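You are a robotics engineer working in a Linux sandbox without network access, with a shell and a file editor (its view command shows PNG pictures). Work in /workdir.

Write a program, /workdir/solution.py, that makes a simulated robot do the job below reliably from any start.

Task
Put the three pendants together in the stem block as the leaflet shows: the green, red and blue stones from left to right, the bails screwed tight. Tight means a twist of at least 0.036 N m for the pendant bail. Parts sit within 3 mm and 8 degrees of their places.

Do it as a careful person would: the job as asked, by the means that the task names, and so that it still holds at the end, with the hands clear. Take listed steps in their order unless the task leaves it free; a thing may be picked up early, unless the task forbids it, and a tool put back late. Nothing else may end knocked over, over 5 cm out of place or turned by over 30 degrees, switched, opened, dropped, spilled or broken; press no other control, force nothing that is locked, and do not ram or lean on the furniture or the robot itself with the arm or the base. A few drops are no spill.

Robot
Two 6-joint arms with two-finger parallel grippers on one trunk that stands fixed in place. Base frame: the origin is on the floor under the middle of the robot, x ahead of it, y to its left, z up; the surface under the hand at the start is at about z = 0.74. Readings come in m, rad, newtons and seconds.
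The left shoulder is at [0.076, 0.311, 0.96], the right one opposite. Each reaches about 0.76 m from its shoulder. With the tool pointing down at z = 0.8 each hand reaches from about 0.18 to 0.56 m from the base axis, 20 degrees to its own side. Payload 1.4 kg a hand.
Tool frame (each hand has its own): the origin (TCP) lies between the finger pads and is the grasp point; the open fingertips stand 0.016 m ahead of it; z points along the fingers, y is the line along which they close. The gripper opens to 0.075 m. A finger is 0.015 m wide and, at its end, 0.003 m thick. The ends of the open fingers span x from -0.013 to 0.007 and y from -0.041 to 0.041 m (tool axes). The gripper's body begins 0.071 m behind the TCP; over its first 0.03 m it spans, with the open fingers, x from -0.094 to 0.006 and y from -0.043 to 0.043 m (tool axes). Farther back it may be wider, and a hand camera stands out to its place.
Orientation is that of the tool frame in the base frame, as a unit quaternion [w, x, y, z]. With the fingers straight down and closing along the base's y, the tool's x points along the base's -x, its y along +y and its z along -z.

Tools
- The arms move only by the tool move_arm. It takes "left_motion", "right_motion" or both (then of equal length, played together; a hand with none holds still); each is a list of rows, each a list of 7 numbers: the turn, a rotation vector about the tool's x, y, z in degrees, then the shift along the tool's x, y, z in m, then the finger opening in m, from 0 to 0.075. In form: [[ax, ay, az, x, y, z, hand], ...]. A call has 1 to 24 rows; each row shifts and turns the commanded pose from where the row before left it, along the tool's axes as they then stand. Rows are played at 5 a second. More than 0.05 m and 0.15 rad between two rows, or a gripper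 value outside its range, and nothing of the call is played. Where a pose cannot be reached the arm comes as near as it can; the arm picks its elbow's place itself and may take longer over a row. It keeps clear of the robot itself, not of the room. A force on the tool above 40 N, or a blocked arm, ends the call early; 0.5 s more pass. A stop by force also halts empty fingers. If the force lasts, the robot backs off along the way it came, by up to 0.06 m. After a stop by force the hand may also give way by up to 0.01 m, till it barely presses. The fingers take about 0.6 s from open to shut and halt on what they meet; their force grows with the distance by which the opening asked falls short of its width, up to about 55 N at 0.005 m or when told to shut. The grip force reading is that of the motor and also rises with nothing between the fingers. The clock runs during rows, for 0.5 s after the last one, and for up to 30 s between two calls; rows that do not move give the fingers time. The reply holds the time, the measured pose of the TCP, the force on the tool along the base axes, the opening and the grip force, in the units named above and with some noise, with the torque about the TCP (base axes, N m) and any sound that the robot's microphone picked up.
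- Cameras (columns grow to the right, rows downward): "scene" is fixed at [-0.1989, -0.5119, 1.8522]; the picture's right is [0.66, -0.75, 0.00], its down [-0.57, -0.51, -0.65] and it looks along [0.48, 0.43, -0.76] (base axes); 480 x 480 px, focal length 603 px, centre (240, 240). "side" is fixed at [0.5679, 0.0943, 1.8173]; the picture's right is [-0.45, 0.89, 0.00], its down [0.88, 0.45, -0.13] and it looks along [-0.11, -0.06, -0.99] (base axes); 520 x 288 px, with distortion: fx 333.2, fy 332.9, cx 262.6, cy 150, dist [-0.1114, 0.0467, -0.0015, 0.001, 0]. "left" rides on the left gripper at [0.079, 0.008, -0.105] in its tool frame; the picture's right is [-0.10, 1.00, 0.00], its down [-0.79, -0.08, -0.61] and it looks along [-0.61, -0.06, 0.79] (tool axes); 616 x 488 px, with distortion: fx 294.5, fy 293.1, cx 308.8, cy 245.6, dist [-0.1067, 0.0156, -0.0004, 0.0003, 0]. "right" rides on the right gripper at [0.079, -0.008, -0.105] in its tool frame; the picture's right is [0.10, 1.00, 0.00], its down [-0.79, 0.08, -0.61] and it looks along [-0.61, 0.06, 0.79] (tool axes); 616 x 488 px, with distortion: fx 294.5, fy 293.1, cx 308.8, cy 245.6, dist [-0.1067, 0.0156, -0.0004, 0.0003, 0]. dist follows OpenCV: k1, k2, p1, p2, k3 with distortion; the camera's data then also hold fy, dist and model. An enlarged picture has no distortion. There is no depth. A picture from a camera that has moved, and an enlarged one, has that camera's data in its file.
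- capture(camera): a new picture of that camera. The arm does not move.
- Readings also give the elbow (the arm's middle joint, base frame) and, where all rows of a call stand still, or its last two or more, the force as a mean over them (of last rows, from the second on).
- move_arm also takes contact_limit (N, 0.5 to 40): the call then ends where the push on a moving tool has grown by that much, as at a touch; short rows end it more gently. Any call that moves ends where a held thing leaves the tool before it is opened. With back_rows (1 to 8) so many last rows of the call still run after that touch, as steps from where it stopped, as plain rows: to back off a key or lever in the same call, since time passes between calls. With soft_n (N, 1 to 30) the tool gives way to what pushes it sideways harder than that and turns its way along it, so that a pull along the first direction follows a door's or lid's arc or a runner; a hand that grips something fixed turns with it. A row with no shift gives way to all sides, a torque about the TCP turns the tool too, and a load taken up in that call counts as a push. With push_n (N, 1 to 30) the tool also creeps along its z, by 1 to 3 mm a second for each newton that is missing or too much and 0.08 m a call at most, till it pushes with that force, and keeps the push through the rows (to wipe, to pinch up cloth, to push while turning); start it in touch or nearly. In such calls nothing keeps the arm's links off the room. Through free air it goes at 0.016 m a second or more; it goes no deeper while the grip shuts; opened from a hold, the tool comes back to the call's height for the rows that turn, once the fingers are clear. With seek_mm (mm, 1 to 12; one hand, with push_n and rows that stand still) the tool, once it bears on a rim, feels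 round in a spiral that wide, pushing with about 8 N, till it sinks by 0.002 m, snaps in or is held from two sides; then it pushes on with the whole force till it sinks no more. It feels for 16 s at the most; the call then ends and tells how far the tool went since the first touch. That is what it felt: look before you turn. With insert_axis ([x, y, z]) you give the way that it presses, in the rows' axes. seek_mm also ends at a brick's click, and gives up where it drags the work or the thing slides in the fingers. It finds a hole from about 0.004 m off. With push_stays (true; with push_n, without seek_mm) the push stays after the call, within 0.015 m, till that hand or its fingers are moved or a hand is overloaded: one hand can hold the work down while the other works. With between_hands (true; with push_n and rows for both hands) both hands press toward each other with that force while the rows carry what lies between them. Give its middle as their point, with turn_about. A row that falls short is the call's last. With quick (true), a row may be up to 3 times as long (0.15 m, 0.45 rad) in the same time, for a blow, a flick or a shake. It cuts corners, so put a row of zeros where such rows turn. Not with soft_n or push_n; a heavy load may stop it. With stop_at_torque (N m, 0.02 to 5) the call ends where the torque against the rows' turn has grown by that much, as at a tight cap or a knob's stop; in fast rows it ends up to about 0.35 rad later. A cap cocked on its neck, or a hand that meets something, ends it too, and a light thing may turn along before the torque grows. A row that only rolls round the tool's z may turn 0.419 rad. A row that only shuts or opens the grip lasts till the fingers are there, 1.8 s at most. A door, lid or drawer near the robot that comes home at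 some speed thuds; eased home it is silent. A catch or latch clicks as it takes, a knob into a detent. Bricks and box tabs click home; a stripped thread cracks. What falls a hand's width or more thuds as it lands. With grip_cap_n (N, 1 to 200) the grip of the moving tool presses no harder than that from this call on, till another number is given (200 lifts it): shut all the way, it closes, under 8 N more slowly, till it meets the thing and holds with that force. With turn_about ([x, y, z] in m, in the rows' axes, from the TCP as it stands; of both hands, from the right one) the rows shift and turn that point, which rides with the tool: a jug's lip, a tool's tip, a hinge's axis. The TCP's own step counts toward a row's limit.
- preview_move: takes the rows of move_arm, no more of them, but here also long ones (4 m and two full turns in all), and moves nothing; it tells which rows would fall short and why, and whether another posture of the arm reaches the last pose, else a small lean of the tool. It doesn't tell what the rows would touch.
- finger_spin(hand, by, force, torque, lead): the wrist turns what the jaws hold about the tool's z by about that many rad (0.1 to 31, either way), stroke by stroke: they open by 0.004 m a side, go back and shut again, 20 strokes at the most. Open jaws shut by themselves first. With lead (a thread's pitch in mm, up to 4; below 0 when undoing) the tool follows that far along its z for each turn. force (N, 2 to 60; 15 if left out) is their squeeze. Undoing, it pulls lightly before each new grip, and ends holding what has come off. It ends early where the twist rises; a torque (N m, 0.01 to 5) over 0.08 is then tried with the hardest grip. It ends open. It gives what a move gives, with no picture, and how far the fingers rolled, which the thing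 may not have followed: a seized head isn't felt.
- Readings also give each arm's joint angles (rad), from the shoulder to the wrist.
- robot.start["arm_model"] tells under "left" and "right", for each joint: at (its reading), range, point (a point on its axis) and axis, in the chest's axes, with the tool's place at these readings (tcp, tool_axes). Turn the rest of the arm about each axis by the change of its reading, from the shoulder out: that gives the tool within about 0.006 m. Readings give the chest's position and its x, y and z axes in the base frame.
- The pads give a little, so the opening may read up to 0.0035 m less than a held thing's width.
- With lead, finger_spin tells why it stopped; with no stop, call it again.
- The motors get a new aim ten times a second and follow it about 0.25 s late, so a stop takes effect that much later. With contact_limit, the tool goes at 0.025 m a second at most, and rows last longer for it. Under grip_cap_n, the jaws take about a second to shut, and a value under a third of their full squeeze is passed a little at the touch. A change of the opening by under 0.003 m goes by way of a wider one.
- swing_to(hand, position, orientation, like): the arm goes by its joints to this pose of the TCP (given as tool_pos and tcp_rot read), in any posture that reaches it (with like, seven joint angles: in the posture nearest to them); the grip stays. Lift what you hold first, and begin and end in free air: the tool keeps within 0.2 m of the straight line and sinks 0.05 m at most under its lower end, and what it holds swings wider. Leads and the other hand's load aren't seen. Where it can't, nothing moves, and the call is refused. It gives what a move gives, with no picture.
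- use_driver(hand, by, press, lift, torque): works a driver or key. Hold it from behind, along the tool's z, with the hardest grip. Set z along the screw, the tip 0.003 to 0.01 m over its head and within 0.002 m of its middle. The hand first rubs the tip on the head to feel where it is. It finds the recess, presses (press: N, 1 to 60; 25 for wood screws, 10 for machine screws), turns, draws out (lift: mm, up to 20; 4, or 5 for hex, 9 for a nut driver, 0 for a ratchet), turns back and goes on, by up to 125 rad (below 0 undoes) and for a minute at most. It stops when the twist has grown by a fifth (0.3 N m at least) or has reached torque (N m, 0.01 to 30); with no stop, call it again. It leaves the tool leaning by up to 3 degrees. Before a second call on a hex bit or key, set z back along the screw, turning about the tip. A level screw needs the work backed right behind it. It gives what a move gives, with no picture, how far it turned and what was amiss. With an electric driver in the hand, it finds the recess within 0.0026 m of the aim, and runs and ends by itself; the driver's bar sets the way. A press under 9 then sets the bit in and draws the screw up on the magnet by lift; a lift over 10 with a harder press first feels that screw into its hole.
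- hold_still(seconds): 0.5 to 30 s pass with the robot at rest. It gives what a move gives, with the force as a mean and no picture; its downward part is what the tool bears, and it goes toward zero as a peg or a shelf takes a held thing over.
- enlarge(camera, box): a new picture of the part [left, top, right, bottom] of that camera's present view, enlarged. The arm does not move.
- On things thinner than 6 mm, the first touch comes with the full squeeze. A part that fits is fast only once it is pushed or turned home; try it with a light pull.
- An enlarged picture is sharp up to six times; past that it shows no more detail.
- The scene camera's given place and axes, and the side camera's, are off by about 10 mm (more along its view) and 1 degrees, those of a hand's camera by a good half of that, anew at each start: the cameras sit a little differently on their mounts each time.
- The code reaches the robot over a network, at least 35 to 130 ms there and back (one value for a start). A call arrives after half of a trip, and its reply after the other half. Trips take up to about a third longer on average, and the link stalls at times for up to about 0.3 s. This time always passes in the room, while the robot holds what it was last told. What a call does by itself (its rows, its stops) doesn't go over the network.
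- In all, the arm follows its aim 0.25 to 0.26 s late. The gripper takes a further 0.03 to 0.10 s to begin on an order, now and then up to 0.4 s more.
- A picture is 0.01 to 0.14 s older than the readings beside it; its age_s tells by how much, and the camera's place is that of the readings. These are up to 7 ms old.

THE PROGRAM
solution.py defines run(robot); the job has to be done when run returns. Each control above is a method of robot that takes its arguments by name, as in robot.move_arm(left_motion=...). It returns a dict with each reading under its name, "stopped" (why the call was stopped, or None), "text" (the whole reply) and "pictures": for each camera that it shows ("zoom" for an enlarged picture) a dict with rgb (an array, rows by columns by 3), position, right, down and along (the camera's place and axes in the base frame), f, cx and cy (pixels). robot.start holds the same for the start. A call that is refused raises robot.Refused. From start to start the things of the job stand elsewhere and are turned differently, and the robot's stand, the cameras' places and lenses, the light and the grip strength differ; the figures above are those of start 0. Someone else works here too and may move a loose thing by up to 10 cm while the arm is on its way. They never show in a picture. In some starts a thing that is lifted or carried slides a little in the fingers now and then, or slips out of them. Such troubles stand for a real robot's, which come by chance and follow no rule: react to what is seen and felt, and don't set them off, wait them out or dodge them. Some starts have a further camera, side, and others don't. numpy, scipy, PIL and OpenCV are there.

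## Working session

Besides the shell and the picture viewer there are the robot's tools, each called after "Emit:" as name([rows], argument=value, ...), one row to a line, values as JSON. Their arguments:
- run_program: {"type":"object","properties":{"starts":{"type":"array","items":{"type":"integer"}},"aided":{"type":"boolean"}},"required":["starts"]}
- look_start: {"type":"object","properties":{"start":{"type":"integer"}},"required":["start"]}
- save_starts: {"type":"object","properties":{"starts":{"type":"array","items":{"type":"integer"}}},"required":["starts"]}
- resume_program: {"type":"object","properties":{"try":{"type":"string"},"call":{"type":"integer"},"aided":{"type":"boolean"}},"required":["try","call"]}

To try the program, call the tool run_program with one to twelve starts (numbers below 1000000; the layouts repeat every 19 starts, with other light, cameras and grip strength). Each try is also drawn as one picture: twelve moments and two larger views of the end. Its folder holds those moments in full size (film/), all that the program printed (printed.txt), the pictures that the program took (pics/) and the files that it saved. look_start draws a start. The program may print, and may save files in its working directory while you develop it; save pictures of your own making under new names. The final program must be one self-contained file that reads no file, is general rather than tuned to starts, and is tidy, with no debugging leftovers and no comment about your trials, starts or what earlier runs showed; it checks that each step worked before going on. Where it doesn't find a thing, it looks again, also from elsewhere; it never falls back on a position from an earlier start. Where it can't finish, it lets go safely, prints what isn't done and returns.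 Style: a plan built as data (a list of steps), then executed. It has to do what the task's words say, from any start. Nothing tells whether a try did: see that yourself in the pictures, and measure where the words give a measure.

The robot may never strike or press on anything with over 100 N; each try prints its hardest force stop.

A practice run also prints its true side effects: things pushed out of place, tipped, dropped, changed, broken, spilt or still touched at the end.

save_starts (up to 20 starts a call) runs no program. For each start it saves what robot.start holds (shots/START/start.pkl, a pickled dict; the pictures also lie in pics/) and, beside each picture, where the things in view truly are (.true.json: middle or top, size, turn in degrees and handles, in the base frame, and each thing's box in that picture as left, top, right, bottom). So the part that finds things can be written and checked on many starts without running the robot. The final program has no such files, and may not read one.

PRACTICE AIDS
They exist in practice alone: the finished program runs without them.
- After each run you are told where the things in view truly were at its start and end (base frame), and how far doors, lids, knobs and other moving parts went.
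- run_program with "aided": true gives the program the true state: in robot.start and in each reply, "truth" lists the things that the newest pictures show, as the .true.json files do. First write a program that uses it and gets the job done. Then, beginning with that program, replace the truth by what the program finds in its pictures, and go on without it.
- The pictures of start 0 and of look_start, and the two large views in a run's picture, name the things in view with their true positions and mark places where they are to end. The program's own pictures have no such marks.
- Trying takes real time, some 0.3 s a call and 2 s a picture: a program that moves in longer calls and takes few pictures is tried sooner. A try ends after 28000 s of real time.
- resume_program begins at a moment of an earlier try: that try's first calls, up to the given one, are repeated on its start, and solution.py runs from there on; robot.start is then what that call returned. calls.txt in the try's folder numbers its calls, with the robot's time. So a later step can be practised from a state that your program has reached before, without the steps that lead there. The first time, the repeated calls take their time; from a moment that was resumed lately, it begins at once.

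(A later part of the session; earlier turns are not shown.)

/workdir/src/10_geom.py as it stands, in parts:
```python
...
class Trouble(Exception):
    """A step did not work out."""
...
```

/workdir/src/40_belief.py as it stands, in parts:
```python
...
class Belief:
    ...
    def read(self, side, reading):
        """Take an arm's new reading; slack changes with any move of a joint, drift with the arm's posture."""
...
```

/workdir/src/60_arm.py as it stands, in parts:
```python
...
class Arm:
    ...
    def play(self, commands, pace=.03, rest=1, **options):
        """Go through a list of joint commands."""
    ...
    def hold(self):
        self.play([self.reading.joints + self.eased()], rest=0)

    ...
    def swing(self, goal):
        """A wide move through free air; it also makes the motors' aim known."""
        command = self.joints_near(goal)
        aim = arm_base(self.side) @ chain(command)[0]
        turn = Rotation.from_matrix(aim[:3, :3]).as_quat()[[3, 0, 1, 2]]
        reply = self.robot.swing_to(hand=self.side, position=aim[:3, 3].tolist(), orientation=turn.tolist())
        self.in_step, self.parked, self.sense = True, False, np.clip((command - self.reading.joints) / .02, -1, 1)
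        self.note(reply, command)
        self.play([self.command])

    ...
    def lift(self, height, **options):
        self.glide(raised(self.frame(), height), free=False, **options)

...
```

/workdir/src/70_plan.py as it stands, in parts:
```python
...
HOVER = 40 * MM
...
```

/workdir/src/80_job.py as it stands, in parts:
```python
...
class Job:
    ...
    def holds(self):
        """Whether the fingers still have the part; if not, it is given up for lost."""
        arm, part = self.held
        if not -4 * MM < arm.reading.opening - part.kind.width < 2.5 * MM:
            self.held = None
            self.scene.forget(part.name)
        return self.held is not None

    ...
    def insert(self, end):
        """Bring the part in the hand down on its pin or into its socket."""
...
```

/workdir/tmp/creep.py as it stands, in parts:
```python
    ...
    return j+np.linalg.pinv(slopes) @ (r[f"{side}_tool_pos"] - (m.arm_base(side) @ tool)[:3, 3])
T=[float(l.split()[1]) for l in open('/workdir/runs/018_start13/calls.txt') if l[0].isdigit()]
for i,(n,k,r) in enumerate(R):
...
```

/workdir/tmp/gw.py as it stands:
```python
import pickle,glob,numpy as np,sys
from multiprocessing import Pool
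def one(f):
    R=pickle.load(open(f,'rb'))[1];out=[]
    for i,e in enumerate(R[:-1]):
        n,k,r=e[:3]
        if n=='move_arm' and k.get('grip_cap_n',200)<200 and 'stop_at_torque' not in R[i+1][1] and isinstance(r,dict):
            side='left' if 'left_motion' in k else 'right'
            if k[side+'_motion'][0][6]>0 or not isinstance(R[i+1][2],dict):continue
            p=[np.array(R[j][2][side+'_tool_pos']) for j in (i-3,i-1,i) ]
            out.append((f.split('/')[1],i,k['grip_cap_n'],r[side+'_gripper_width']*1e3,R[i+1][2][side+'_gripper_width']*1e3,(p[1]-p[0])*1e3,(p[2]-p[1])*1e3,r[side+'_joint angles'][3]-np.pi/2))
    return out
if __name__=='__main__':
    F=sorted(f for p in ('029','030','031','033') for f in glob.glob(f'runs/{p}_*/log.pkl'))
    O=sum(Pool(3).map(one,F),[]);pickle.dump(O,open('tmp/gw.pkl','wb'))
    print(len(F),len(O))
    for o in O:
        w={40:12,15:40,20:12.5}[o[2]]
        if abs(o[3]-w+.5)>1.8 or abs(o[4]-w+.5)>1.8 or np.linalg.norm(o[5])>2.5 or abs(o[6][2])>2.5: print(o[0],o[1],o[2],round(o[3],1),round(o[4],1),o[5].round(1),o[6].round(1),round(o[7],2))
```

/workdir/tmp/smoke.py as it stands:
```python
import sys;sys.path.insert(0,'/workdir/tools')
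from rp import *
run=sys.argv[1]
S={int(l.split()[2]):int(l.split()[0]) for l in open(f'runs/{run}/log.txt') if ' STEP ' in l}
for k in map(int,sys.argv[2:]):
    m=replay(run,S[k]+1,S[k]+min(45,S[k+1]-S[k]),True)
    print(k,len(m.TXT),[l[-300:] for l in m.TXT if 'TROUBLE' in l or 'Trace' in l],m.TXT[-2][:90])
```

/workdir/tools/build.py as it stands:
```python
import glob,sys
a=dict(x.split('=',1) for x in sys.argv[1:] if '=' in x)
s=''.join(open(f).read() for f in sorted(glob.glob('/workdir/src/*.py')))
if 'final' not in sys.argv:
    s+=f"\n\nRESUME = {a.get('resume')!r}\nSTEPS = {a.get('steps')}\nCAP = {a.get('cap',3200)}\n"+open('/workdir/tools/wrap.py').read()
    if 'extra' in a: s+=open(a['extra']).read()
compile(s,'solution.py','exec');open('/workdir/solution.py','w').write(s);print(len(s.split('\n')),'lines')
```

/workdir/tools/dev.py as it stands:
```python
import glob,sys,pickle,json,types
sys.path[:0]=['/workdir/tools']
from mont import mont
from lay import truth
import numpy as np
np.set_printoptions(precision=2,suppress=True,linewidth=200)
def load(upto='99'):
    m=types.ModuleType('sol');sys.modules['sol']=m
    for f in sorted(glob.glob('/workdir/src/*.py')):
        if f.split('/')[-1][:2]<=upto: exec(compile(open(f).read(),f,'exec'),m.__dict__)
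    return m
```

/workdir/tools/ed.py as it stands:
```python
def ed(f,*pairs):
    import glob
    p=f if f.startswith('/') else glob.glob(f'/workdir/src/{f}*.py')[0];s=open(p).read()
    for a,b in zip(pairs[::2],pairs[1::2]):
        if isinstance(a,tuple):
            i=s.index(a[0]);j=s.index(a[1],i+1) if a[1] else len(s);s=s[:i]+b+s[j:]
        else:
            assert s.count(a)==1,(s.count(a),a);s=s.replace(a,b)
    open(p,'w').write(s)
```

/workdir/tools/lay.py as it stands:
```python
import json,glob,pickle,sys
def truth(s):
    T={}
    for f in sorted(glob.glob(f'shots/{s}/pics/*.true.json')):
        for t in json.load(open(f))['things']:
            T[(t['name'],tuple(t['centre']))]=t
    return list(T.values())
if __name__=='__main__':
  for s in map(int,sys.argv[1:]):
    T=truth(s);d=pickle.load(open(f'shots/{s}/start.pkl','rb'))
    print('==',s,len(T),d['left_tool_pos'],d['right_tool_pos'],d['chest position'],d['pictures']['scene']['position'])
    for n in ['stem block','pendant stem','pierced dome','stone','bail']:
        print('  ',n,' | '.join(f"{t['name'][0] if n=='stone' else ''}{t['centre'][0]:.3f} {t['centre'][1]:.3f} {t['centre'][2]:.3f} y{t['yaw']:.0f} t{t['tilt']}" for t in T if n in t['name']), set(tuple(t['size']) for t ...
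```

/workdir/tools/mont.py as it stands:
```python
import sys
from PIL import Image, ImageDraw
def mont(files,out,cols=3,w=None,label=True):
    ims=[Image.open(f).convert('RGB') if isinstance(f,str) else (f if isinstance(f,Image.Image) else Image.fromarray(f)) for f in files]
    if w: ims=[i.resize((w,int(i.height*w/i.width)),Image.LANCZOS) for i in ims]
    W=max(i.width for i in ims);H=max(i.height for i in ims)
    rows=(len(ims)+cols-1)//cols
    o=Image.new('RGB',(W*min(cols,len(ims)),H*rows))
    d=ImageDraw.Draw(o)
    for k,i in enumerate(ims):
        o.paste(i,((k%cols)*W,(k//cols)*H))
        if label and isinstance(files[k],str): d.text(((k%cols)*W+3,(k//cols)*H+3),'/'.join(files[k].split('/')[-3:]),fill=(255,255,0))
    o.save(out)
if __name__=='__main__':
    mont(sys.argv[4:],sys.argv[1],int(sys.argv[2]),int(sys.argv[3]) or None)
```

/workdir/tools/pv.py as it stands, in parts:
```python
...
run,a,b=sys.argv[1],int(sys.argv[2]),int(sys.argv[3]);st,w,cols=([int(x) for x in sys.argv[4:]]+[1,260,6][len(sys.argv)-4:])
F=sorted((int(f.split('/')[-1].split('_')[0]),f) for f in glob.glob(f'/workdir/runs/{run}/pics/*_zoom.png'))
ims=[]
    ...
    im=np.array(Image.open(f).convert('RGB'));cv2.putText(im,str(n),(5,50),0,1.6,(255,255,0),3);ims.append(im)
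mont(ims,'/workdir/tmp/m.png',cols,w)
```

```bash
cd /workdir && sed -i "s/if k\[side+'_motion'\]\[0\]\[6\]>0 or not isinstance(R\[i+1\]\[2\],dict):continue/if k[side+'_motion'][0][6]>0 or any(side+'_tool_pos' not in R[j][2] for j in (i-3,i-1,i,i+1)):continue/" tmp/gw.py && timeout 400 python tmp/gw.py | head -70
```

```text
46 659
029_start193 192 40 11.2 11.2 [1.8 1.  3. ] [-0.9 -0.5 -1.3] -0.88
030_start210 360 20 12.3 12.3 [ 2.5 -1.   3.3] [-1.1  0.4  1.4] -0.88
030_start210 563 20 12.3 0.0 [-0.3 -0.4 -0.3] [ 0.9 -0.3  0.8] -0.57
030_start211 358 20 12.2 0.0 [ 0.  -0.1  0.2] [ 0.7  0.1 -0.3] -0.76
030_start212 260 40 11.0 11.0 [ 2.2 -0.6  0.2] [-0.4  0.5  4.7] -0.98
030_start213 424 40 11.2 0.0 [-0.1 -0.1 -0.2] [-1.1  0.3  0. ] -0.48
030_start214 232 40 11.0 11.0 [2.5 0.6 5.1] [-0.1  0.4  0.3] -0.98
030_start214 305 40 11.0 11.0 [2.  1.5 4.1] [ 0.3 -0.5 -0.1] -0.83
030_start214 418 40 11.0 1.8 [-0.6 -0.2 -0.8] [-0.1  0.  -0.1] -0.48
030_start215 631 20 12.2 1.9 [ 0.1  0.2 -0.1] [-0.4 -1.5  0. ] -0.31
030_start215 918 20 11.8 1.9 [ 0.   0.  -0.1] [-0.6 -0.2 -0.8] -0.47
030_start216 576 20 11.9 2.0 [ 0.   0.  -0.1] [ 0.   0.2 -0.1] -0.57
030_start221 193 40 11.0 11.0 [1.1 0.8 2.4] [-0.5 -0.3 -0.2] -0.96
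031_start231 260 40 11.2 11.2 [ 1.6 -0.2  4.7] [-0.1  0.3  0.4] -0.88
031_start233 258 40 11.2 11.2 [4.1 1.4 8.3] [-5.1 -1.3 -8.6] -0.94
033_start234 494 15 39.4 26.1 [ 0.  -0.1  0.1] [-0.7 -0.3 -0.3] 0.83
033_start235 465 15 40.3 0.0 [-0.2  0.4  0.2] [ 0.2 -0.3 -0.2] -0.43
033_start235 641 15 31.2 15.4 [ 0.3 -0.2  0.2] [-0.4  1.3  1.6] -0.34
033_start236 576 20 12.5 0.0 [-0.1  0.4 -0.1] [ 0.1 -0.4  0.2] -0.32
033_start237 158 40 11.2 11.2 [-1.3 -0.7 -2.8] [0.1 0.1 0.2] -0.55
033_start237 367 20 12.0 0.0 [-0.7  0.  -0.7] [-0.2  0.1 -0.1] -0.52
033_start239 307 40 10.9 10.9 [3.  0.  4.3] [-1.1  0.  -2.3] -0.62
033_start239 687 15 39.4 0.0 [ 0.1 -0.5  0.2] [-0.3 -0.3 -0.2] -0.37
033_start240 184 40 11.1 11.1 [-1.  -0.5 -0.5] [1.8 0.6 4.5] -0.95
033_start240 559 40 0.0 0.0 [ 0.  -0.1  0. ] [-0.1 -0.2 -4.9] 0.06
033_start241 357 15 39.4 0.0 [0.1 0.  0.1] [ 0.3  0.  -0.1] -0.29
033_start242 262 40 11.1 11.1 [-0.2 -0.4 -0.1] [-1.7  1.6 -2.9] -0.52
033_start243 621 20 11.6 0.0 [-0.4  0.4 -0.1] [1.2 0.6 0. ] -0.33
```

```bash
cd /workdir && python - <<'E'
import pickle,numpy as np
for run,i in (('031_start233',258),('030_start214',232),('031_start231',260),('033_start239',307),('030_start212',260)):
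    R=pickle.load(open(f'runs/{run}/log.pkl','rb'))[1];print(run)
    for j in range(i-4,i+1):
        n,k,r=R[j]
        if n!='move_arm':continue
        rows=np.array(k['left_motion'])
        print(' ',j,r['t'],len(rows),'turn',rows[:,:3].sum(0).round(2),'shift',(rows[:,3:6].sum(0)*1e3).round(2),'pos',r['left_tool_pos'],'q',np.delete(r['left_joint angles'],2)[1:4],'F',r['left_force'])
E
```

```text
031_start233
  254 413.4 13 turn [0.21 0.   0.06] shift [ 0.24  0.76 -0.72] pos [0.5978, 0.4457, 0.7844] q [1.292 0.642 1.105] F [3.9, 0.2, 0.7]
  255 414.2 1 turn [-0.86  0.05 -0.28] shift [ 2.9   3.31 -8.33] pos [0.5992, 0.4454, 0.7865] q [1.295 0.628 1.11 ] F [9.4, 0.6, -0.5]
  257 415.2 1 turn [-0.28  0.02 -0.09] shift [ 0.65  1.49 -1.75] pos [0.6033, 0.4468, 0.7948] q [1.292 0.602 1.121] F [3.6, -0.9, -0.2]
  258 417.3 2 turn [0. 0. 0.] shift [0. 0. 0.] pos [0.5982, 0.4455, 0.7862] q [1.295 0.628 1.115] F [-3.3, -0.4, -0.3]
030_start214
  228 381.7 13 turn [ 0.08 -0.1  -0.09] shift [-0.11  0.58  0.45] pos [0.5961, 0.4449, 0.7836] q [1.311 0.606 1.134] F [1.2, -0.2, 1.0]
  229 382.5 1 turn [-0.88  0.04 -0.28] shift [ 2.65  3.43 -7.86] pos [0.5962, 0.4447, 0.7844] q [1.307 0.609 1.134] F [-2.3, 0.1, 0.0]
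  231 383.5 1 turn [-0.16  0.01 -0.05] shift [ 0.49  0.65 -1.45] pos [0.5987, 0.4453, 0.7895] q [1.304 0.595 1.14 ] F [-7.2, -0.2, 1.0]
  232 385.4 2 turn [0. 0. 0.] shift [0. 0. 0.] pos [0.5986, 0.4457, 0.7898] q [1.304 0.593 1.141] F [-7.6, -0.7, 0.0]
031_start231
  256 428.1 7 turn [2.08 0.03 1.18] shift [-3.44 -4.49  7.52] pos [0.6037, 0.3727, 0.7831] q [1.272 0.703 1.098] F [-6.6, 0.7, 2.3]
  257 428.9 1 turn [-0.7  -0.01 -0.17] shift [ 2.44  2.77 -6.34] pos [0.604, 0.3728, 0.7826] q [1.276 0.696 1.1  ] F [4.1, -0.2, -0.7]
  259 429.8 1 turn [-0.2   0.01 -0.08] shift [ 0.64  1.13 -1.48] pos [0.6056, 0.3726, 0.7873] q [1.272 0.686 1.107] F [-7.3, 0.5, 0.5]
  260 431.8 2 turn [0. 0. 0.] shift [0. 0. 0.] pos [0.6055, 0.3729, 0.7877] q [1.271 0.688 1.107] F [4.8, -1.0, 1.7]
033_start239
  303 536.8 12 turn [-0.03  0.25  0.01] shift [-1.58 -0.04 -0.73] pos [0.5807, 0.2392, 0.7768] q [1.093 0.965 0.799] F [-6.8, 1.1, 1.4]
  304 537.6 1 turn [ 0.03 -0.7  -0.  ] shift [-4.45 -0.18 -5.62] pos [0.5812, 0.2384, 0.7766] q [1.096 0.958 0.803] F [-6.1, 0.0, -0.7]
  306 538.6 1 turn [ 0.01 -0.21 -0.  ] shift [-1.78 -0.08 -1.37] pos [0.5842, 0.2384, 0.7809] q [1.096 0.942 0.812] F [2.0, -0.5, 0.6]
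  307 540.2 2 turn [0. 0. 0.] shift [0. 0. 0.] pos [0.5831, 0.2384, 0.7786] q [1.096 0.949 0.805] F [-2.1, 0.4, 0.2]
030_start212
  256 401.5 8 turn [ 0.47 -0.05  0.26] shift [ 0.41  1.35 -0.83] pos [0.6052, 0.3727, 0.7846] q [1.314 0.607 1.166] F [2.1, -0.4, 1.2]
  257 402.3 1 turn [-0.82  0.06 -0.31] shift [ 3.    2.86 -7.39] pos [0.6047, 0.373, 0.7861] q [1.311 0.613 1.166] F [-10.3, 0.8, 0.3]
  259 403.3 1 turn [-0.3   0.02 -0.11] shift [ 1.1   1.06 -2.7 ] pos [0.6069, 0.3724, 0.7863] q [1.321 0.592 1.171] F [9.3, -0.4, -1.4]
  260 405.2 2 turn [0. 0. 0.] shift [0. 0. 0.] pos [0.6065, 0.3729, 0.791] q [1.311 0.592 1.18 ] F [4.4, -0.5, 0.9]
```

```bash
cd /workdir && python - <<'E'
import sys;sys.path.insert(0,'tools')
from ed import ed
ed('60','''    def grip(self, opening, force=200):
        self.hold()
        self.opening = opening
        self.play([self.command], rest=2, grip_cap_n=force)
''','''    def jaws(self, opening, force=200):
        """Move the fingers alone, leaving the arm's aim as it is."""
        self.opening = opening
        self.play([self.command], rest=2, grip_cap_n=force)

    def grip(self, opening, force=200):
        self.hold()
        self.jaws(opening, force)
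''')
ed('80','''        arm.grip(0, kind.squeeze)
        held = right_way_up''','''        arm.jaws(0, kind.squeeze)
        held = right_way_up''','''        self.held, self.grasped = (arm, part), held
        arm.lift(HOVER)
''','''        self.held, self.grasped = (arm, part), held
        if not self.holds():
            raise Trouble(f"the fingers have not got the {name} properly")
        arm.lift(HOVER)
''')
E
diff -r src old/src_v9; python - <<'E'
import pickle
O=pickle.load(open('/workdir/tmp/gw.pkl','rb'))
def ok(w,f): return any(-4<w-x<2.5 for x in {40:[12],15:[40],20:[12,13]}[f])
def okall(w,f): return all(-4<w-x<2.5 for x in {40:[12],15:[40],20:[12,13]}[f])
print('false alarms',[o[:5] for o in O if not okall(o[3],o[2]) and ok(o[4],o[2])])
E
(time timeout 280 python tmp/smoke.py 029_start200 3 9) 2>&1 | tail -12; python tools/build.py final
```

```text
diff -r src/60_arm.py old/src_v9/60_arm.py
116,120d115
<     def jaws(self, opening, force=200):
<         """Move the fingers alone, leaving the arm's aim as it is."""
<         self.opening = opening
<         self.play([self.command], rest=2, grip_cap_n=force)
< 
123c118,119
<         self.jaws(opening, force)
---
>         self.opening = opening
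>         self.play([self.command], rest=2, grip_cap_n=force)
diff -r src/80_job.py old/src_v9/80_job.py
261c261
<         arm.jaws(0, kind.squeeze)
---
>         arm.grip(0, kind.squeeze)
269,270d268
<         if not self.holds():
<             raise Trouble(f"the fingers have not got the {name} properly")
false alarms []
3 32 [' 233 TROUBLE the fingers have not got the left stem properly']  249   travel l [455.2 109.7 941.5] tilt 40 miss [162.   15.7 161.8] w 24.0
9 37 [' 443 TROUBLE the fingers have not got the green stone properly']  478   glide l miss [ 1.4 -0.2 33.8] [ 0.4 -2.   0.2] z 66.8 lead [  -3 -117   -3   62   1

real	0m3.970s
user	0m4.266s
sys	0m0.379s
1730 lines
```

```bash
cd /workdir && cat tmp/smoke.py | head -40; cp solution.py old/final_v10.py; cp -r src old/src_v10; python -c "import solution; print(len(solution.PLAN))"
```

```text
import sys;sys.path.insert(0,'/workdir/tools')
from rp import *
run=sys.argv[1]
S={int(l.split()[2]):int(l.split()[0]) for l in open(f'runs/{run}/log.txt') if ' STEP ' in l}
for k in map(int,sys.argv[2:]):
    m=replay(run,S[k]+1,S[k]+min(45,S[k+1]-S[k]),True)
    print(k,len(m.TXT),[l[-300:] for l in m.TXT if 'TROUBLE' in l or 'Trace' in l],m.TXT[-2][:90])
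25
```

Emit:
run_program(starts=[268,269,270,271,272,273,274,275,276,277,278,279])

```text
start 268: the program ran to its end; ended at 2115 s after 1202 calls; force stops 0; side effects: none; picture: runs/043_start268/film.png
truly, at the start (base frame, m): stem block middle [0.493, 0.011, 0.75], turned -84.0 degrees; pendant stem middle [0.595, 0.34, 0.774], turned -90.0 degrees; pierced dome middle [0.53, 0.34, 0.765], turned -90.0 degrees; green stone bead middle [0.619, 0.135, 0.746], turned 34.0 degrees; pierced dome middle [0.563, -0.178, 0.767], turned -88.0 degrees; pendant stem middle [0.595, 0.27, 0.774], turned -90.0 degrees; pierced dome middle [0.53, 0.27, 0.765], turned -90.0 degrees; red stone bead middle [0.429, 0.094, 0.746], turned 46.0 degrees; pierced dome middle [0.565, -0.248, 0.767], turned -88.0 degrees; pendant stem middle [0.595, 0.2, 0.774], turned -90.0 degrees; pierced dome middle [0.53, 0.2, 0.765], turned -90.0 degrees; blue stone bead middle [0.416, 0.228, 0.746], turned -115.0 degrees; pierced dome middle [0.567, -0.318, 0.767], turned -88.0 degrees; pendant bail middle [0.444, -0.119, 0.746], turned 0.0 degrees; pendant bail middle [0.373, -0.208, 0.752], turned 165.0 degrees; pendant bail middle [0.377, -0.28, 0.752], turned 37.0 degrees
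truly, at the end (base frame, m): stem block middle [0.314, -0.021, 0.75], turned -93.0 degrees; pendant stem middle [0.317, 0.049, 0.774], turned -96.0 degrees; pierced dome middle [0.317, 0.049, 0.779], turned -78.0 degrees; pierced dome middle [0.317, 0.049, 0.788], turned 116.0 degrees; pendant stem middle [0.314, -0.021, 0.774], turned 174.0 degrees; pierced dome middle [0.314, -0.021, 0.779], turned -121.0 degrees; red stone bead middle [0.315, -0.021, 0.783], turned 29.0 degrees; pierced dome middle [0.314, -0.021, 0.788], turned 179.0 degrees; pendant stem middle [0.311, -0.091, 0.774], turned 174.0 degrees; pierced dome middle [0.311, -0.091, 0.779], turned -132.0 degrees; blue stone bead middle [0.311, -0.09, 0.783], turned 92.0 degrees; pierced dome middle [0.311, -0.09, 0.788], turned 63.0 degrees; pendant bail middle [0.317, 0.049, 0.805], turned -68.0 degrees; pendant bail middle [0.311, -0.091, 0.805], turned -33.0 degrees; stone board middle [0.529, 0.273, 0.752], turned -91.0 degrees; dome board middle [0.525, -0.249, 0.756], turned -88.0 degrees

start 269: the program ran to its end; ended at 2088 s after 1196 calls; force stops 0; side effects: none; picture: runs/043_start269/film.png
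truly, at the start (base frame, m): stem block middle [0.541, 0.055, 0.75], turned 23.0 degrees; pendant stem middle [0.609, 0.447, 0.774], turned -96.0 degrees; pierced dome middle [0.544, 0.453, 0.765], turned -96.0 degrees; green stone bead middle [0.556, 0.194, 0.746], turned 18.0 degrees; pierced dome middle [0.59, -0.083, 0.767], turned -94.0 degrees; pendant stem middle [0.602, 0.377, 0.774], turned -96.0 degrees; pierced dome middle [0.537, 0.384, 0.765], turned -96.0 degrees; red stone bead middle [0.459, 0.167, 0.746], turned 110.0 degrees; pierced dome middle [0.585, -0.153, 0.767], turned -94.0 degrees; pendant stem middle [0.595, 0.307, 0.774], turned -96.0 degrees; pierced dome middle [0.53, 0.314, 0.765], turned -96.0 degrees; blue stone bead middle [0.429, 0.393, 0.746], turned -165.0 degrees; pierced dome middle [0.58, -0.222, 0.767], turned -94.0 degrees; pendant bail middle [0.369, -0.081, 0.752], turned 131.0 degrees; pendant bail middle [0.405, -0.213, 0.752], turned 161.0 degrees; pendant bail middle [0.42, -0.29, 0.752], turned -157.0 degrees
truly, at the end (base frame, m): stem block middle [0.308, 0.028, 0.75], turned -95.0 degrees; pendant stem middle [0.315, 0.097, 0.774], turned -8.0 degrees; pierced dome middle [0.316, 0.098, 0.779], turned 89.0 degrees; green stone bead middle [0.315, 0.097, 0.783], turned 99.0 degrees; pierced dome middle [0.316, 0.098, 0.788], turned 59.0 degrees; pendant stem middle [0.309, 0.028, 0.774], turned -97.0 degrees; pierced dome middle [0.309, 0.028, 0.779], turned 66.0 degrees; red stone bead middle [0.308, 0.028, 0.783], turned 47.0 degrees; pierced dome middle [0.309, 0.028, 0.788], turned 108.0 degrees; pendant stem middle [0.302, -0.042, 0.774], turned 171.0 degrees; pierced dome middle [0.302, -0.042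, 0.779], turned 24.0 degrees; blue stone bead middle [0.302, -0.042, 0.783], turned 68.0 degrees; pierced dome middle [0.302, -0.042, 0.788], turned -157.0 degrees; pendant bail middle [0.315, 0.097, 0.805], turned 171.0 degrees; pendant bail middle [0.309, 0.028, 0.805], turned -18.0 degrees; pendant bail middle [0.302, -0.042, 0.805], turned -173.0 degrees

start 270: the program ran to its end; ended at 2163 s after 1210 calls; force stops 0; side effects: none; picture: runs/043_start270/film.png
truly, at the start (base frame, m): stem block middle [0.506, -0.061, 0.75], turned -164.0 degrees; pendant stem middle [0.598, 0.346, 0.774], turned -104.0 degrees; pierced dome middle [0.535, 0.361, 0.765], turned -104.0 degrees; green stone bead middle [0.47, 0.075, 0.746], turned 57.0 degrees; pierced dome middle [0.571, -0.205, 0.767], turned -90.0 degrees; pendant stem middle [0.581, 0.278, 0.774], turned -104.0 degrees; pierced dome middle [0.518, 0.294, 0.765], turned -104.0 degrees; red stone bead middle [0.69, 0.307, 0.746], turned 120.0 degrees; pierced dome middle [0.571, -0.275, 0.767], turned -90.0 degrees; pendant stem middle [0.564, 0.21, 0.774], turned -104.0 degrees; pierced dome middle [0.501, 0.226, 0.765], turned -104.0 degrees; blue stone bead middle [0.578, 0.121, 0.746], turned 126.0 degrees; pierced dome middle [0.571, -0.345, 0.767], turned -90.0 degrees; pendant bail middle [0.411, -0.253, 0.746], turned 95.0 degrees; pendant bail middle [0.393, -0.249, 0.752], turned -62.0 degrees; pendant bail middle [0.399, -0.364, 0.752], turned 66.0 degrees
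truly, at the end (base frame, m): stem block middle [0.31, -0.009, 0.75], turned -97.0 degrees; pendant stem middle [0.318, 0.06, 0.774], turned -9.0 degrees; pierced dome middle [0.318, 0.06, 0.779], turned -72.0 degrees; green stone bead middle [0.318, 0.06, 0.783], turned 116.0 degrees; pierced dome middle [0.318, 0.061, 0.788], turned 151.0 degrees; pendant stem middle [0.31, -0.009, 0.774], turned -100.0 degrees; pierced dome middle [0.311, -0.009, 0.779], turned -139.0 degrees; red stone bead middle [0.311, -0.009, 0.783], turned 14.0 degrees; pierced dome middle [0.311, -0.009, 0.788], turned 131.0 degrees; pendant stem middle [0.302, -0.079, 0.774], turned 170.0 degrees; pierced dome middle [0.302, -0.079, 0.779], turned 7.0 degrees; blue stone bead middle [0.302, -0.079, 0.783], turned -70.0 degrees; pierced dome middle [0.302, -0.079, 0.788], turned 46.0 degrees; pendant bail middle [0.31, -0.009, 0.805], turned -65.0 degrees; pendant bail middle [0.318, 0.06, 0.805], turned 10.0 degrees; pendant bail middle [0.302, -0.079, 0.805], turned 15.0 degrees

start 271: the program ran to its end; ended at 2150 s after 1201 calls; force stops 0; side effects: none; picture: runs/043_start271/film.png
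truly, at the start (base frame, m): stem block middle [0.539, 0.128, 0.75], turned 37.0 degrees; pendant stem middle [0.595, 0.44, 0.774], turned -90.0 degrees; pierced dome middle [0.53, 0.44, 0.765], turned -90.0 degrees; green stone bead middle [0.38, 0.134, 0.746], turned -34.0 degrees; pierced dome middle [0.573, -0.08, 0.767], turned -89.0 degrees; pendant stem middle [0.595, 0.37, 0.774], turned -90.0 degrees; pierced dome middle [0.53, 0.37, 0.765], turned -90.0 degrees; red stone bead middle [0.587, 0.263, 0.755], turned 172.0 degrees; pierced dome middle [0.575, -0.15, 0.767], turned -89.0 degrees; pendant stem middle [0.595, 0.3, 0.774], turned -90.0 degrees; pierced dome middle [0.53, 0.3, 0.765], turned -90.0 degrees; blue stone bead middle [0.482, 0.491, 0.746], turned -14.0 degrees; pierced dome middle [0.576, -0.219, 0.767], turned -89.0 degrees; pendant bail middle [0.498, -0.054, 0.761], turned -83.0 degrees; pendant bail middle [0.416, -0.208, 0.746], turned -10.0 degrees; pendant bail middle [0.471, -0.289, 0.752], turned 143.0 degrees
truly, at the end (base frame, m): stem block middle [0.307, 0.02, 0.75], turned -89.0 degrees; pendant stem middle [0.306, 0.09, 0.774], turned -92.0 degrees; pierced dome middle [0.306, 0.09, 0.779], turned -53.0 degrees; green stone bead middle [0.306, 0.09, 0.783], turned -53.0 degrees; pierced dome middle [0.306, 0.09, 0.788], turned 82.0 degrees; pendant stem middle [0.307, 0.02, 0.774], turned 178.0 degrees; pierced dome middle [0.307, 0.02, 0.779], turned -82.0 degrees; pierced dome middle [0.307, 0.02, 0.788], turned -112.0 degrees; pendant stem middle [0.309, -0.05, 0.774], turned 178.0 degrees; pierced dome middle [0.309, -0.049, 0.779], turned -143.0 degrees; blue stone bead middle [0.309, -0.05, 0.783], turned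 143.0 degrees; pierced dome middle [0.309, -0.049, 0.788], turned -143.0 degrees; pendant bail middle [0.306, 0.09, 0.805], turned -139.0 degrees; pendant bail middle [0.307, 0.02, 0.805], turned 45.0 degrees; pendant bail middle [0.309, -0.05, 0.805], turned 26.0 degrees; stone board middle [0.531, 0.37, 0.752], turned -90.0 degrees

start 272: the program ran to its end; ended at 1989 s after 1146 calls; force stops 0; side effects: none; picture: runs/043_start272/film.png
truly, at the start (base frame, m): stem block middle [0.556, -0.008, 0.75], turned 119.0 degrees; pendant stem middle [0.602, 0.335, 0.774], turned -89.0 degrees; pierced dome middle [0.537, 0.334, 0.765], turned -89.0 degrees; green stone bead middle [0.395, 0.341, 0.746], turned 152.0 degrees; pierced dome middle [0.57, -0.18, 0.767], turned -90.0 degrees; pendant stem middle [0.603, 0.265, 0.774], turned -89.0 degrees; pierced dome middle [0.538, 0.264, 0.765], turned -89.0 degrees; red stone bead middle [0.451, 0.009, 0.746], turned 162.0 degrees; pierced dome middle [0.57, -0.25, 0.767], turned -90.0 degrees; pendant stem middle [0.604, 0.195, 0.774], turned -89.0 degrees; pierced dome middle [0.539, 0.194, 0.765], turned -89.0 degrees; blue stone bead middle [0.452, 0.366, 0.755], turned 62.0 degrees; pierced dome middle [0.57, -0.32, 0.767], turned -90.0 degrees; pendant bail middle [0.422, -0.175, 0.752], turned 63.0 degrees; pendant bail middle [0.416, -0.278, 0.752], turned -34.0 degrees; pendant bail middle [0.567, -0.385, 0.752], turned 96.0 degrees
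truly, at the end (base frame, m): stem block middle [0.319, 0.016, 0.75], turned -91.0 degrees; pendant stem middle [0.321, 0.086, 0.774], turned -94.0 degrees; pierced dome middle [0.322, 0.085, 0.779], turned -54.0 degrees; green stone bead middle [0.322, 0.085, 0.783], turned 126.0 degrees; pierced dome middle [0.322, 0.085, 0.788], turned -84.0 degrees; pierced dome middle [0.32, 0.016, 0.779], turned 10.0 degrees; red stone bead middle [0.32, 0.016, 0.783], turned -159.0 degrees; pierced dome middle [0.32, 0.016, 0.788], turned -96.0 degrees; pendant stem middle [0.318, -0.054, 0.774], turned 176.0 degrees; pierced dome middle [0.318, -0.055, 0.779], turned -115.0 degrees; blue stone bead middle [0.318, -0.054, 0.783], turned -43.0 degrees; pierced dome middle [0.318, -0.054, 0.788], turned -147.0 degrees; pendant bail middle [0.321, 0.086, 0.805], turned 104.0 degrees; pendant bail middle [0.32, 0.016, 0.805], turned -17.0 degrees; pendant bail middle [0.318, -0.054, 0.805], turned -39.0 degrees; dome board middle [0.53, -0.25, 0.756], turned -90.0 degrees

start 273: the program ran to its end; ended at 2336 s after 1276 calls; force stops 0; side effects: none; picture: runs/043_start273/film.png
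truly, at the start (base frame, m): stem block middle [0.434, 0.024, 0.75], turned 23.0 degrees; pendant stem middle [0.612, 0.356, 0.774], turned -95.0 degrees; pierced dome middle [0.548, 0.361, 0.765], turned -95.0 degrees; green stone bead middle [0.473, -0.056, 0.746], turned 101.0 degrees; pierced dome middle [0.58, -0.179, 0.767], turned -87.0 degrees; pendant stem middle [0.607, 0.286, 0.774], turned -95.0 degrees; pierced dome middle [0.542, 0.292, 0.765], turned -95.0 degrees; red stone bead middle [0.543, -0.032, 0.746], turned 162.0 degrees; pierced dome middle [0.583, -0.249, 0.767], turned -87.0 degrees; pendant stem middle [0.601, 0.217, 0.774], turned -95.0 degrees; pierced dome middle [0.536, 0.222, 0.765], turned -95.0 degrees; blue stone bead middle [0.606, 0.126, 0.746], turned 110.0 degrees; pierced dome middle [0.586, -0.319, 0.767], turned -87.0 degrees; pendant bail middle [0.394, -0.219, 0.752], turned 116.0 degrees; pendant bail middle [0.516, -0.253, 0.761], turned -129.0 degrees; pendant bail middle [0.474, -0.287, 0.761], turned -52.0 degrees
truly, at the end (base frame, m): stem block middle [0.312, 0.018, 0.75], turned -84.0 degrees; pendant stem middle [0.305, 0.088, 0.774], turned -177.0 degrees; pierced dome middle [0.304, 0.088, 0.779], turned 96.0 degrees; green stone bead middle [0.305, 0.087, 0.783], turned 103.0 degrees; pierced dome middle [0.305, 0.088, 0.788], turned -37.0 degrees; pendant stem middle [0.312, 0.018, 0.774], turned -178.0 degrees; pierced dome middle [0.312, 0.018, 0.779], turned 148.0 degrees; pierced dome middle [0.312, 0.018, 0.788], turned 13.0 degrees; pendant stem middle [0.32, -0.052, 0.774], turned -177.0 degrees; pierced dome middle [0.32, -0.051, 0.779], turned -168.0 degrees; blue stone bead middle [0.32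, -0.051, 0.783], turned 10.0 degrees; pierced dome middle [0.319, -0.052, 0.788], turned 25.0 degrees; pendant bail middle [0.312, 0.018, 0.805], turned 18.0 degrees; pendant bail middle [0.305, 0.088, 0.805], turned 147.0 degrees; pendant bail middle [0.32, -0.052, 0.805], turned 173.0 degrees; stone board middle [0.542, 0.292, 0.752], turned -95.0 degrees

start 274: the program ran to its end; ended at 1997 s after 1154 calls; force stops 0; side effects: none; picture: runs/043_start274/film.png
truly, at the start (base frame, m): stem block middle [0.468, 0.01, 0.75], turned 179.0 degrees; pendant stem middle [0.595, 0.34, 0.774], turned -90.0 degrees; pierced dome middle [0.53, 0.34, 0.765], turned -90.0 degrees; green stone bead middle [0.689, 0.347, 0.746], turned -47.0 degrees; pierced dome middle [0.57, -0.18, 0.767], turned -90.0 degrees; pendant stem middle [0.595, 0.27, 0.774], turned -90.0 degrees; pierced dome middle [0.53, 0.27, 0.765], turned -90.0 degrees; red stone bead middle [0.435, 0.237, 0.755], turned 37.0 degrees; pierced dome middle [0.57, -0.25, 0.767], turned -90.0 degrees; pendant stem middle [0.595, 0.2, 0.774], turned -90.0 degrees; pierced dome middle [0.53, 0.2, 0.765], turned -90.0 degrees; blue stone bead middle [0.457, 0.397, 0.746], turned -119.0 degrees; pierced dome middle [0.57, -0.32, 0.767], turned -90.0 degrees; pendant bail middle [0.468, -0.119, 0.746], turned 14.0 degrees; pendant bail middle [0.418, -0.251, 0.752], turned -144.0 degrees; pendant bail middle [0.432, -0.334, 0.761], turned -146.0 degrees
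truly, at the end (base frame, m): stem block middle [0.308, 0.012, 0.75], turned -91.0 degrees; pendant stem middle [0.31, 0.082, 0.774], turned -93.0 degrees; pierced dome middle [0.31, 0.081, 0.779], turned 103.0 degrees; green stone bead middle [0.31, 0.082, 0.783], turned 169.0 degrees; pierced dome middle [0.31, 0.082, 0.788], turned -82.0 degrees; pendant stem middle [0.308, 0.012, 0.774], turned 175.0 degrees; pierced dome middle [0.308, 0.013, 0.779], turned -86.0 degrees; red stone bead middle [0.308, 0.012, 0.783], turned -96.0 degrees; pierced dome middle [0.309, 0.012, 0.788], turned -101.0 degrees; pendant stem middle [0.306, -0.058, 0.774], turned 175.0 degrees; pierced dome middle [0.307, -0.058, 0.779], turned -121.0 degrees; blue stone bead middle [0.307, -0.058, 0.783], turned 12.0 degrees; pierced dome middle [0.307, -0.058, 0.788], turned -151.0 degrees; pendant bail middle [0.31, 0.082, 0.805], turned -20.0 degrees; pendant bail middle [0.308, 0.012, 0.805], turned -141.0 degrees; pendant bail middle [0.306, -0.058, 0.805], turned -114.0 degrees

start 275: the program ran to its end; ended at 1916 s after 1114 calls; force stops 0; side effects: none; picture: runs/043_start275/film.png
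truly, at the start (base frame, m): stem block middle [0.437, -0.021, 0.75], turned 148.0 degrees; pendant stem middle [0.595, 0.34, 0.774], turned -90.0 degrees; pierced dome middle [0.53, 0.34, 0.765], turned -90.0 degrees; green stone bead middle [0.655, 0.3, 0.746], turned -126.0 degrees; pierced dome middle [0.57, -0.18, 0.767], turned -90.0 degrees; pendant stem middle [0.595, 0.27, 0.774], turned -90.0 degrees; pierced dome middle [0.53, 0.27, 0.765], turned -90.0 degrees; red stone bead middle [0.523, -0.022, 0.746], turned 55.0 degrees; pierced dome middle [0.57, -0.25, 0.767], turned -90.0 degrees; pendant stem middle [0.595, 0.2, 0.774], turned -90.0 degrees; pierced dome middle [0.53, 0.2, 0.765], turned -90.0 degrees; blue stone bead middle [0.413, 0.183, 0.746], turned 171.0 degrees; pierced dome middle [0.57, -0.32, 0.767], turned -90.0 degrees; pendant bail middle [0.432, -0.183, 0.761], turned 46.0 degrees; pendant bail middle [0.408, -0.277, 0.752], turned -169.0 degrees; pendant bail middle [0.555, -0.379, 0.752], turned 152.0 degrees
truly, at the end (base frame, m): stem block middle [0.303, -0.009, 0.75], turned -93.0 degrees; pendant stem middle [0.307, 0.061, 0.774], turned -94.0 degrees; pierced dome middle [0.307, 0.06, 0.779], turned 113.0 degrees; green stone bead middle [0.307, 0.061, 0.783], turned 175.0 degrees; pierced dome middle [0.307, 0.06, 0.788], turned -82.0 degrees; pendant stem middle [0.304, -0.009, 0.774], turned 175.0 degrees; pierced dome middle [0.304, -0.009, 0.779], turned -102.0 degrees; red stone bead middle [0.304, -0.01, 0.783], turned -113.0 degrees; pierced dome middle [0.304, -0.009, 0.788], turned -102.0 degrees; pendant stem middle [0.3, -0.079, 0.774], turned 179.0 degrees; pierced dome middle [0.3, -0.079, 0.779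], turned -134.0 degrees; blue stone bead middle [0.3, -0.079, 0.783], turned 20.0 degrees; pierced dome middle [0.3, -0.079, 0.788], turned -164.0 degrees; pendant bail middle [0.307, 0.061, 0.805], turned -131.0 degrees; pendant bail middle [0.304, -0.009, 0.805], turned -170.0 degrees; pendant bail middle [0.3, -0.079, 0.805], turned -132.0 degrees

start 276: the program ran to its end; ended at 2535 s after 1407 calls; force stops 0; side effects: none; picture: runs/043_start276/film.png
truly, at the start (base frame, m): stem block middle [0.499, 0.009, 0.75], turned -87.0 degrees; pendant stem middle [0.591, 0.362, 0.774], turned -80.0 degrees; pierced dome middle [0.527, 0.351, 0.765], turned -80.0 degrees; green stone bead middle [0.542, 0.065, 0.746], turned -80.0 degrees; pierced dome middle [0.555, -0.177, 0.767], turned -90.0 degrees; pendant stem middle [0.603, 0.293, 0.774], turned -80.0 degrees; pierced dome middle [0.539, 0.282, 0.765], turned -80.0 degrees; red stone bead middle [0.446, 0.363, 0.755], turned 118.0 degrees; pierced dome middle [0.555, -0.247, 0.767], turned -90.0 degrees; pendant stem middle [0.615, 0.224, 0.774], turned -80.0 degrees; pierced dome middle [0.551, 0.213, 0.765], turned -80.0 degrees; blue stone bead middle [0.433, -0.005, 0.746], turned -10.0 degrees; pierced dome middle [0.556, -0.317, 0.767], turned -90.0 degrees; pendant bail middle [0.557, -0.116, 0.746], turned -179.0 degrees; pendant bail middle [0.493, -0.309, 0.761], turned -123.0 degrees; pendant bail middle [0.447, -0.382, 0.746], turned 13.0 degrees
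truly, at the end (base frame, m): stem block middle [0.304, 0.01, 0.75], turned -86.0 degrees; pendant stem middle [0.299, 0.08, 0.774], turned -178.0 degrees; pierced dome middle [0.299, 0.08, 0.779], turned 107.0 degrees; green stone bead middle [0.299, 0.08, 0.783], turned -161.0 degrees; pierced dome middle [0.299, 0.08, 0.788], turned -33.0 degrees; pendant stem middle [0.305, 0.01, 0.774], turned -179.0 degrees; pierced dome middle [0.305, 0.01, 0.779], turned -74.0 degrees; pierced dome middle [0.304, 0.01, 0.788], turned -2.0 degrees; pendant stem middle [0.31, -0.059, 0.774], turned -178.0 degrees; pierced dome middle [0.31, -0.059, 0.779], turned -107.0 degrees; blue stone bead middle [0.311, -0.059, 0.783], turned 75.0 degrees; pierced dome middle [0.31, -0.059, 0.788], turned 56.0 degrees; pendant bail middle [0.299, 0.08, 0.805], turned 98.0 degrees; pendant bail middle [0.31, -0.059, 0.805], turned 122.0 degrees; pendant bail middle [0.305, 0.01, 0.805], turned -16.0 degrees; dome board middle [0.515, -0.248, 0.756], turned -90.0 degrees

start 277: the program ran to its end; ended at 1895 s after 1087 calls; force stops 0; side effects: none; picture: runs/043_start277/film.png
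truly, at the start (base frame, m): stem block middle [0.548, 0.051, 0.75], turned 53.0 degrees; pendant stem middle [0.591, 0.377, 0.774], turned -94.0 degrees; pierced dome middle [0.526, 0.381, 0.765], turned -94.0 degrees; green stone bead middle [0.485, 0.471, 0.746], turned -136.0 degrees; pierced dome middle [0.587, -0.156, 0.767], turned -104.0 degrees; pendant stem middle [0.586, 0.307, 0.774], turned -94.0 degrees; pierced dome middle [0.521, 0.312, 0.765], turned -94.0 degrees; red stone bead middle [0.376, 0.379, 0.746], turned 32.0 degrees; pierced dome middle [0.57, -0.224, 0.767], turned -104.0 degrees; pendant stem middle [0.582, 0.238, 0.774], turned -94.0 degrees; pierced dome middle [0.517, 0.242, 0.765], turned -94.0 degrees; blue stone bead middle [0.454, 0.213, 0.755], turned 5.0 degrees; pierced dome middle [0.554, -0.292, 0.767], turned -104.0 degrees; pendant bail middle [0.462, -0.096, 0.761], turned 98.0 degrees; pendant bail middle [0.46, -0.165, 0.761], turned 28.0 degrees; pendant bail middle [0.444, -0.248, 0.761], turned 101.0 degrees
truly, at the end (base frame, m): stem block middle [0.311, -0.002, 0.75], turned -82.0 degrees; pendant stem middle [0.3, 0.067, 0.774], turned -172.0 degrees; pierced dome middle [0.3, 0.067, 0.779], turned 105.0 degrees; green stone bead middle [0.3, 0.068, 0.783], turned 60.0 degrees; pierced dome middle [0.301, 0.067, 0.788], turned 90.0 degrees; pendant stem middle [0.311, -0.002, 0.774], turned -175.0 degrees; pierced dome middle [0.311, -0.001, 0.779], turned 42.0 degrees; red stone bead middle [0.312, -0.001, 0.783], turned -103.0 degrees; pierced dome middle [0.311, -0.001, 0.788], turned -18.0 degrees; pendant stem middle [0.322, -0.071, 0.774], turned -174.0 degrees; pierced dome middle [0.322,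 -0.071, 0.779], turned 46.0 degrees; blue stone bead middle [0.321, -0.071, 0.783], turned -21.0 degrees; pierced dome middle [0.322, -0.071, 0.788], turned 30.0 degrees; pendant bail middle [0.3, 0.067, 0.805], turned -125.0 degrees; pendant bail middle [0.311, -0.002, 0.805], turned 4.0 degrees; pendant bail middle [0.322, -0.071, 0.805], turned 103.0 degrees

start 278: the program ran to its end; ended at 1906 s after 1103 calls; force stops 0; side effects: none; picture: runs/043_start278/film.png
truly, at the start (base frame, m): stem block middle [0.502, 0.105, 0.75], turned 177.0 degrees; pendant stem middle [0.6, 0.447, 0.774], turned -95.0 degrees; pierced dome middle [0.535, 0.452, 0.765], turned -95.0 degrees; green stone bead middle [0.614, 0.184, 0.746], turned -118.0 degrees; pierced dome middle [0.582, -0.11, 0.767], turned -86.0 degrees; pendant stem middle [0.594, 0.377, 0.774], turned -95.0 degrees; pierced dome middle [0.529, 0.383, 0.765], turned -95.0 degrees; red stone bead middle [0.443, 0.403, 0.755], turned 92.0 degrees; pierced dome middle [0.586, -0.18, 0.767], turned -86.0 degrees; pendant stem middle [0.588, 0.307, 0.774], turned -95.0 degrees; pierced dome middle [0.523, 0.313, 0.765], turned -95.0 degrees; blue stone bead middle [0.459, 0.17, 0.746], turned 41.0 degrees; pierced dome middle [0.591, -0.249, 0.767], turned -86.0 degrees; pendant bail middle [0.412, -0.006, 0.752], turned -139.0 degrees; pendant bail middle [0.398, -0.108, 0.752], turned 167.0 degrees; pendant bail middle [0.415, -0.243, 0.752], turned 22.0 degrees
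truly, at the end (base frame, m): stem block middle [0.317, 0.022, 0.75], turned -92.0 degrees; pendant stem middle [0.32, 0.091, 0.774], turned -3.0 degrees; pierced dome middle [0.32, 0.091, 0.779], turned 85.0 degrees; pierced dome middle [0.32, 0.091, 0.788], turned 175.0 degrees; pendant stem middle [0.318, 0.021, 0.774], turned -5.0 degrees; pierced dome middle [0.318, 0.022, 0.779], turned 137.0 degrees; red stone bead middle [0.318, 0.022, 0.783], turned 123.0 degrees; pierced dome middle [0.318, 0.022, 0.788], turned 137.0 degrees; pendant stem middle [0.315, -0.049, 0.774], turned 175.0 degrees; pierced dome middle [0.315, -0.049, 0.779], turned -167.0 degrees; blue stone bead middle [0.315, -0.049, 0.783], turned 151.0 degrees; pierced dome middle [0.315, -0.049, 0.788], turned -132.0 degrees; pendant bail middle [0.32, 0.091, 0.805], turned 59.0 degrees; pendant bail middle [0.318, 0.021, 0.805], turned 118.0 degrees; pendant bail middle [0.315, -0.049, 0.805], turned -34.0 degrees; stone board middle [0.529, 0.382, 0.752], turned -95.0 degrees

start 279: the program ran to its end; ended at 2338 s after 1292 calls; force stops 0; side effects: none; picture: runs/043_start279/film.png
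truly, at the start (base frame, m): stem block middle [0.352, 0.121, 0.75], turned -47.0 degrees; pendant stem middle [0.606, 0.459, 0.774], turned -91.0 degrees; pierced dome middle [0.541, 0.461, 0.765], turned -91.0 degrees; green stone bead middle [0.414, 0.316, 0.746], turned -35.0 degrees; pierced dome middle [0.584, -0.126, 0.767], turned -98.0 degrees; pendant stem middle [0.604, 0.389, 0.774], turned -91.0 degrees; pierced dome middle [0.539, 0.391, 0.765], turned -91.0 degrees; red stone bead middle [0.607, 0.038, 0.746], turned -177.0 degrees; pierced dome middle [0.574, -0.196, 0.767], turned -98.0 degrees; pendant stem middle [0.603, 0.319, 0.774], turned -91.0 degrees; pierced dome middle [0.538, 0.321, 0.765], turned -91.0 degrees; blue stone bead middle [0.638, 0.409, 0.755], turned 27.0 degrees; pierced dome middle [0.564, -0.265, 0.767], turned -98.0 degrees; pendant bail middle [0.502, 0.012, 0.752], turned 118.0 degrees; pendant bail middle [0.453, -0.021, 0.752], turned -4.0 degrees; pendant bail middle [0.523, -0.218, 0.761], turned 69.0 degrees
truly, at the end (base frame, m): stem block middle [0.301, 0.011, 0.75], turned -84.0 degrees; pendant stem middle [0.294, 0.081, 0.774], turned -177.0 degrees; pierced dome middle [0.295, 0.081, 0.779], turned 85.0 degrees; green stone bead middle [0.294, 0.081, 0.783], turned -84.0 degrees; pierced dome middle [0.294, 0.08, 0.788], turned 67.0 degrees; pendant stem middle [0.302, 0.011, 0.774], turned -178.0 degrees; pierced dome middle [0.301, 0.012, 0.779], turned 55.0 degrees; pierced dome middle [0.302, 0.012, 0.788], turned -112.0 degrees; pendant stem middle [0.309, -0.058, 0.774], turned -174.0 degrees; pierced dome middle [0.309, -0.058, 0.779], turned 3.0 degrees; blue stone bead middle [0.309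, -0.058, 0.783], turned -152.0 degrees; pierced dome middle [0.309, -0.059, 0.788], turned 58.0 degrees; pendant bail middle [0.302, 0.011, 0.805], turned 102.0 degrees; pendant bail middle [0.294, 0.081, 0.805], turned 38.0 degrees; pendant bail middle [0.309, -0.058, 0.805], turned 135.0 degrees; stone board middle [0.54, 0.39, 0.752], turned -92.0 degrees
```

```bash
cd /workdir && python - <<'E'
import sys,glob,json;sys.path.insert(0,'tools')
from dev import mont
import numpy as np,cv2
from PIL import Image
ims=[]
for s in range(268,280):
    d=f'runs/043_start{s}'
    F=sorted((int(f.split('/')[-1].split('_')[0]),f) for f in glob.glob(d+'/pics/*_zoom.png'))
    calls=[l.split() for l in open(d+'/calls.txt')]
    fs=[(n,json.load(open(f[:-3]+'json'))['f']) for n,f in F]
    f0=min(f for _,f in fs)
    wide=[n for n,f in fs if f<f0*1.06 and n>90]
    print(s,repr(open(d+'/printed.txt').read()),'swings',[int(c[0]) for c in calls if c[-1]=='swing_to' and int(c[0])>80],'wide',wide)
    for n,f in F[-3:]:
        im=np.array(Image.open(f).convert('RGB'));h,w=im.shape[:2]
        c=im[int(.2*h):int(.82*h),int(.245*w):int(.735*w)].astype(float)/255
        c=cv2.GaussianBlur(c,(0,0),.8)
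        g=c.mean(2,keepdims=True);c=np.clip(g+2*(c-g),0,1)**.6
        c=cv2.resize((c*255).astype(np.uint8),(300,300));cv2.putText(c,str(s),(5,25),0,.9,(255,255,0),2);ims.append(c)
mont(ims,'tmp/m.png',6,260)
E
```

```text
268 '' swings [821, 992, 1185] wide []
269 '' swings [203, 255, 781, 1003, 1179] wide []
270 '' swings [752, 1000, 1195] wide [821, 823, 825, 828, 830, 832, 834, 836, 839, 841, 844, 846, 848, 850, 852, 854, 856, 858, 860, 863]
271 '' swings [270, 792, 1010, 1185] wide []
272 '' swings [630, 790, 965, 1130] wide []
273 '' swings [897, 929, 1093, 1260] wide [146, 148, 150, 153, 155, 157, 160, 162, 165, 168, 172, 175, 177, 179, 182, 184, 186, 188, 192, 194, 454, 456, 458, 460, 462, 464, 466, 468, 471, 473, 477, 479, 481, 483, 485, 487, 490, 492, 495, 497]
274 '' swings [788, 814, 968, 1138] wide []
275 '' swings [716, 885, 1099] wide []
276 '' swings [972, 1004, 1206, 1391] wide [463, 465, 467, 469, 471, 474, 476, 478, 481, 483, 486, 488, 490, 493, 495, 497, 499, 501, 503, 505]
277 '' swings [731, 902, 1070] wide []
278 '' swings [740, 910, 1089] wide []
279 '' swings [934, 1105, 1276] wide [136, 402, 404, 406, 408, 410, 413, 415, 417, 420, 422, 425, 427, 430, 432, 434, 436, 438, 440, 443, 445, 484, 486, 489, 491, 493, 495, 497, 499, 502, 504, 507, 510, 512, 514, 516, 518, 520, 522, 524, 526]
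```

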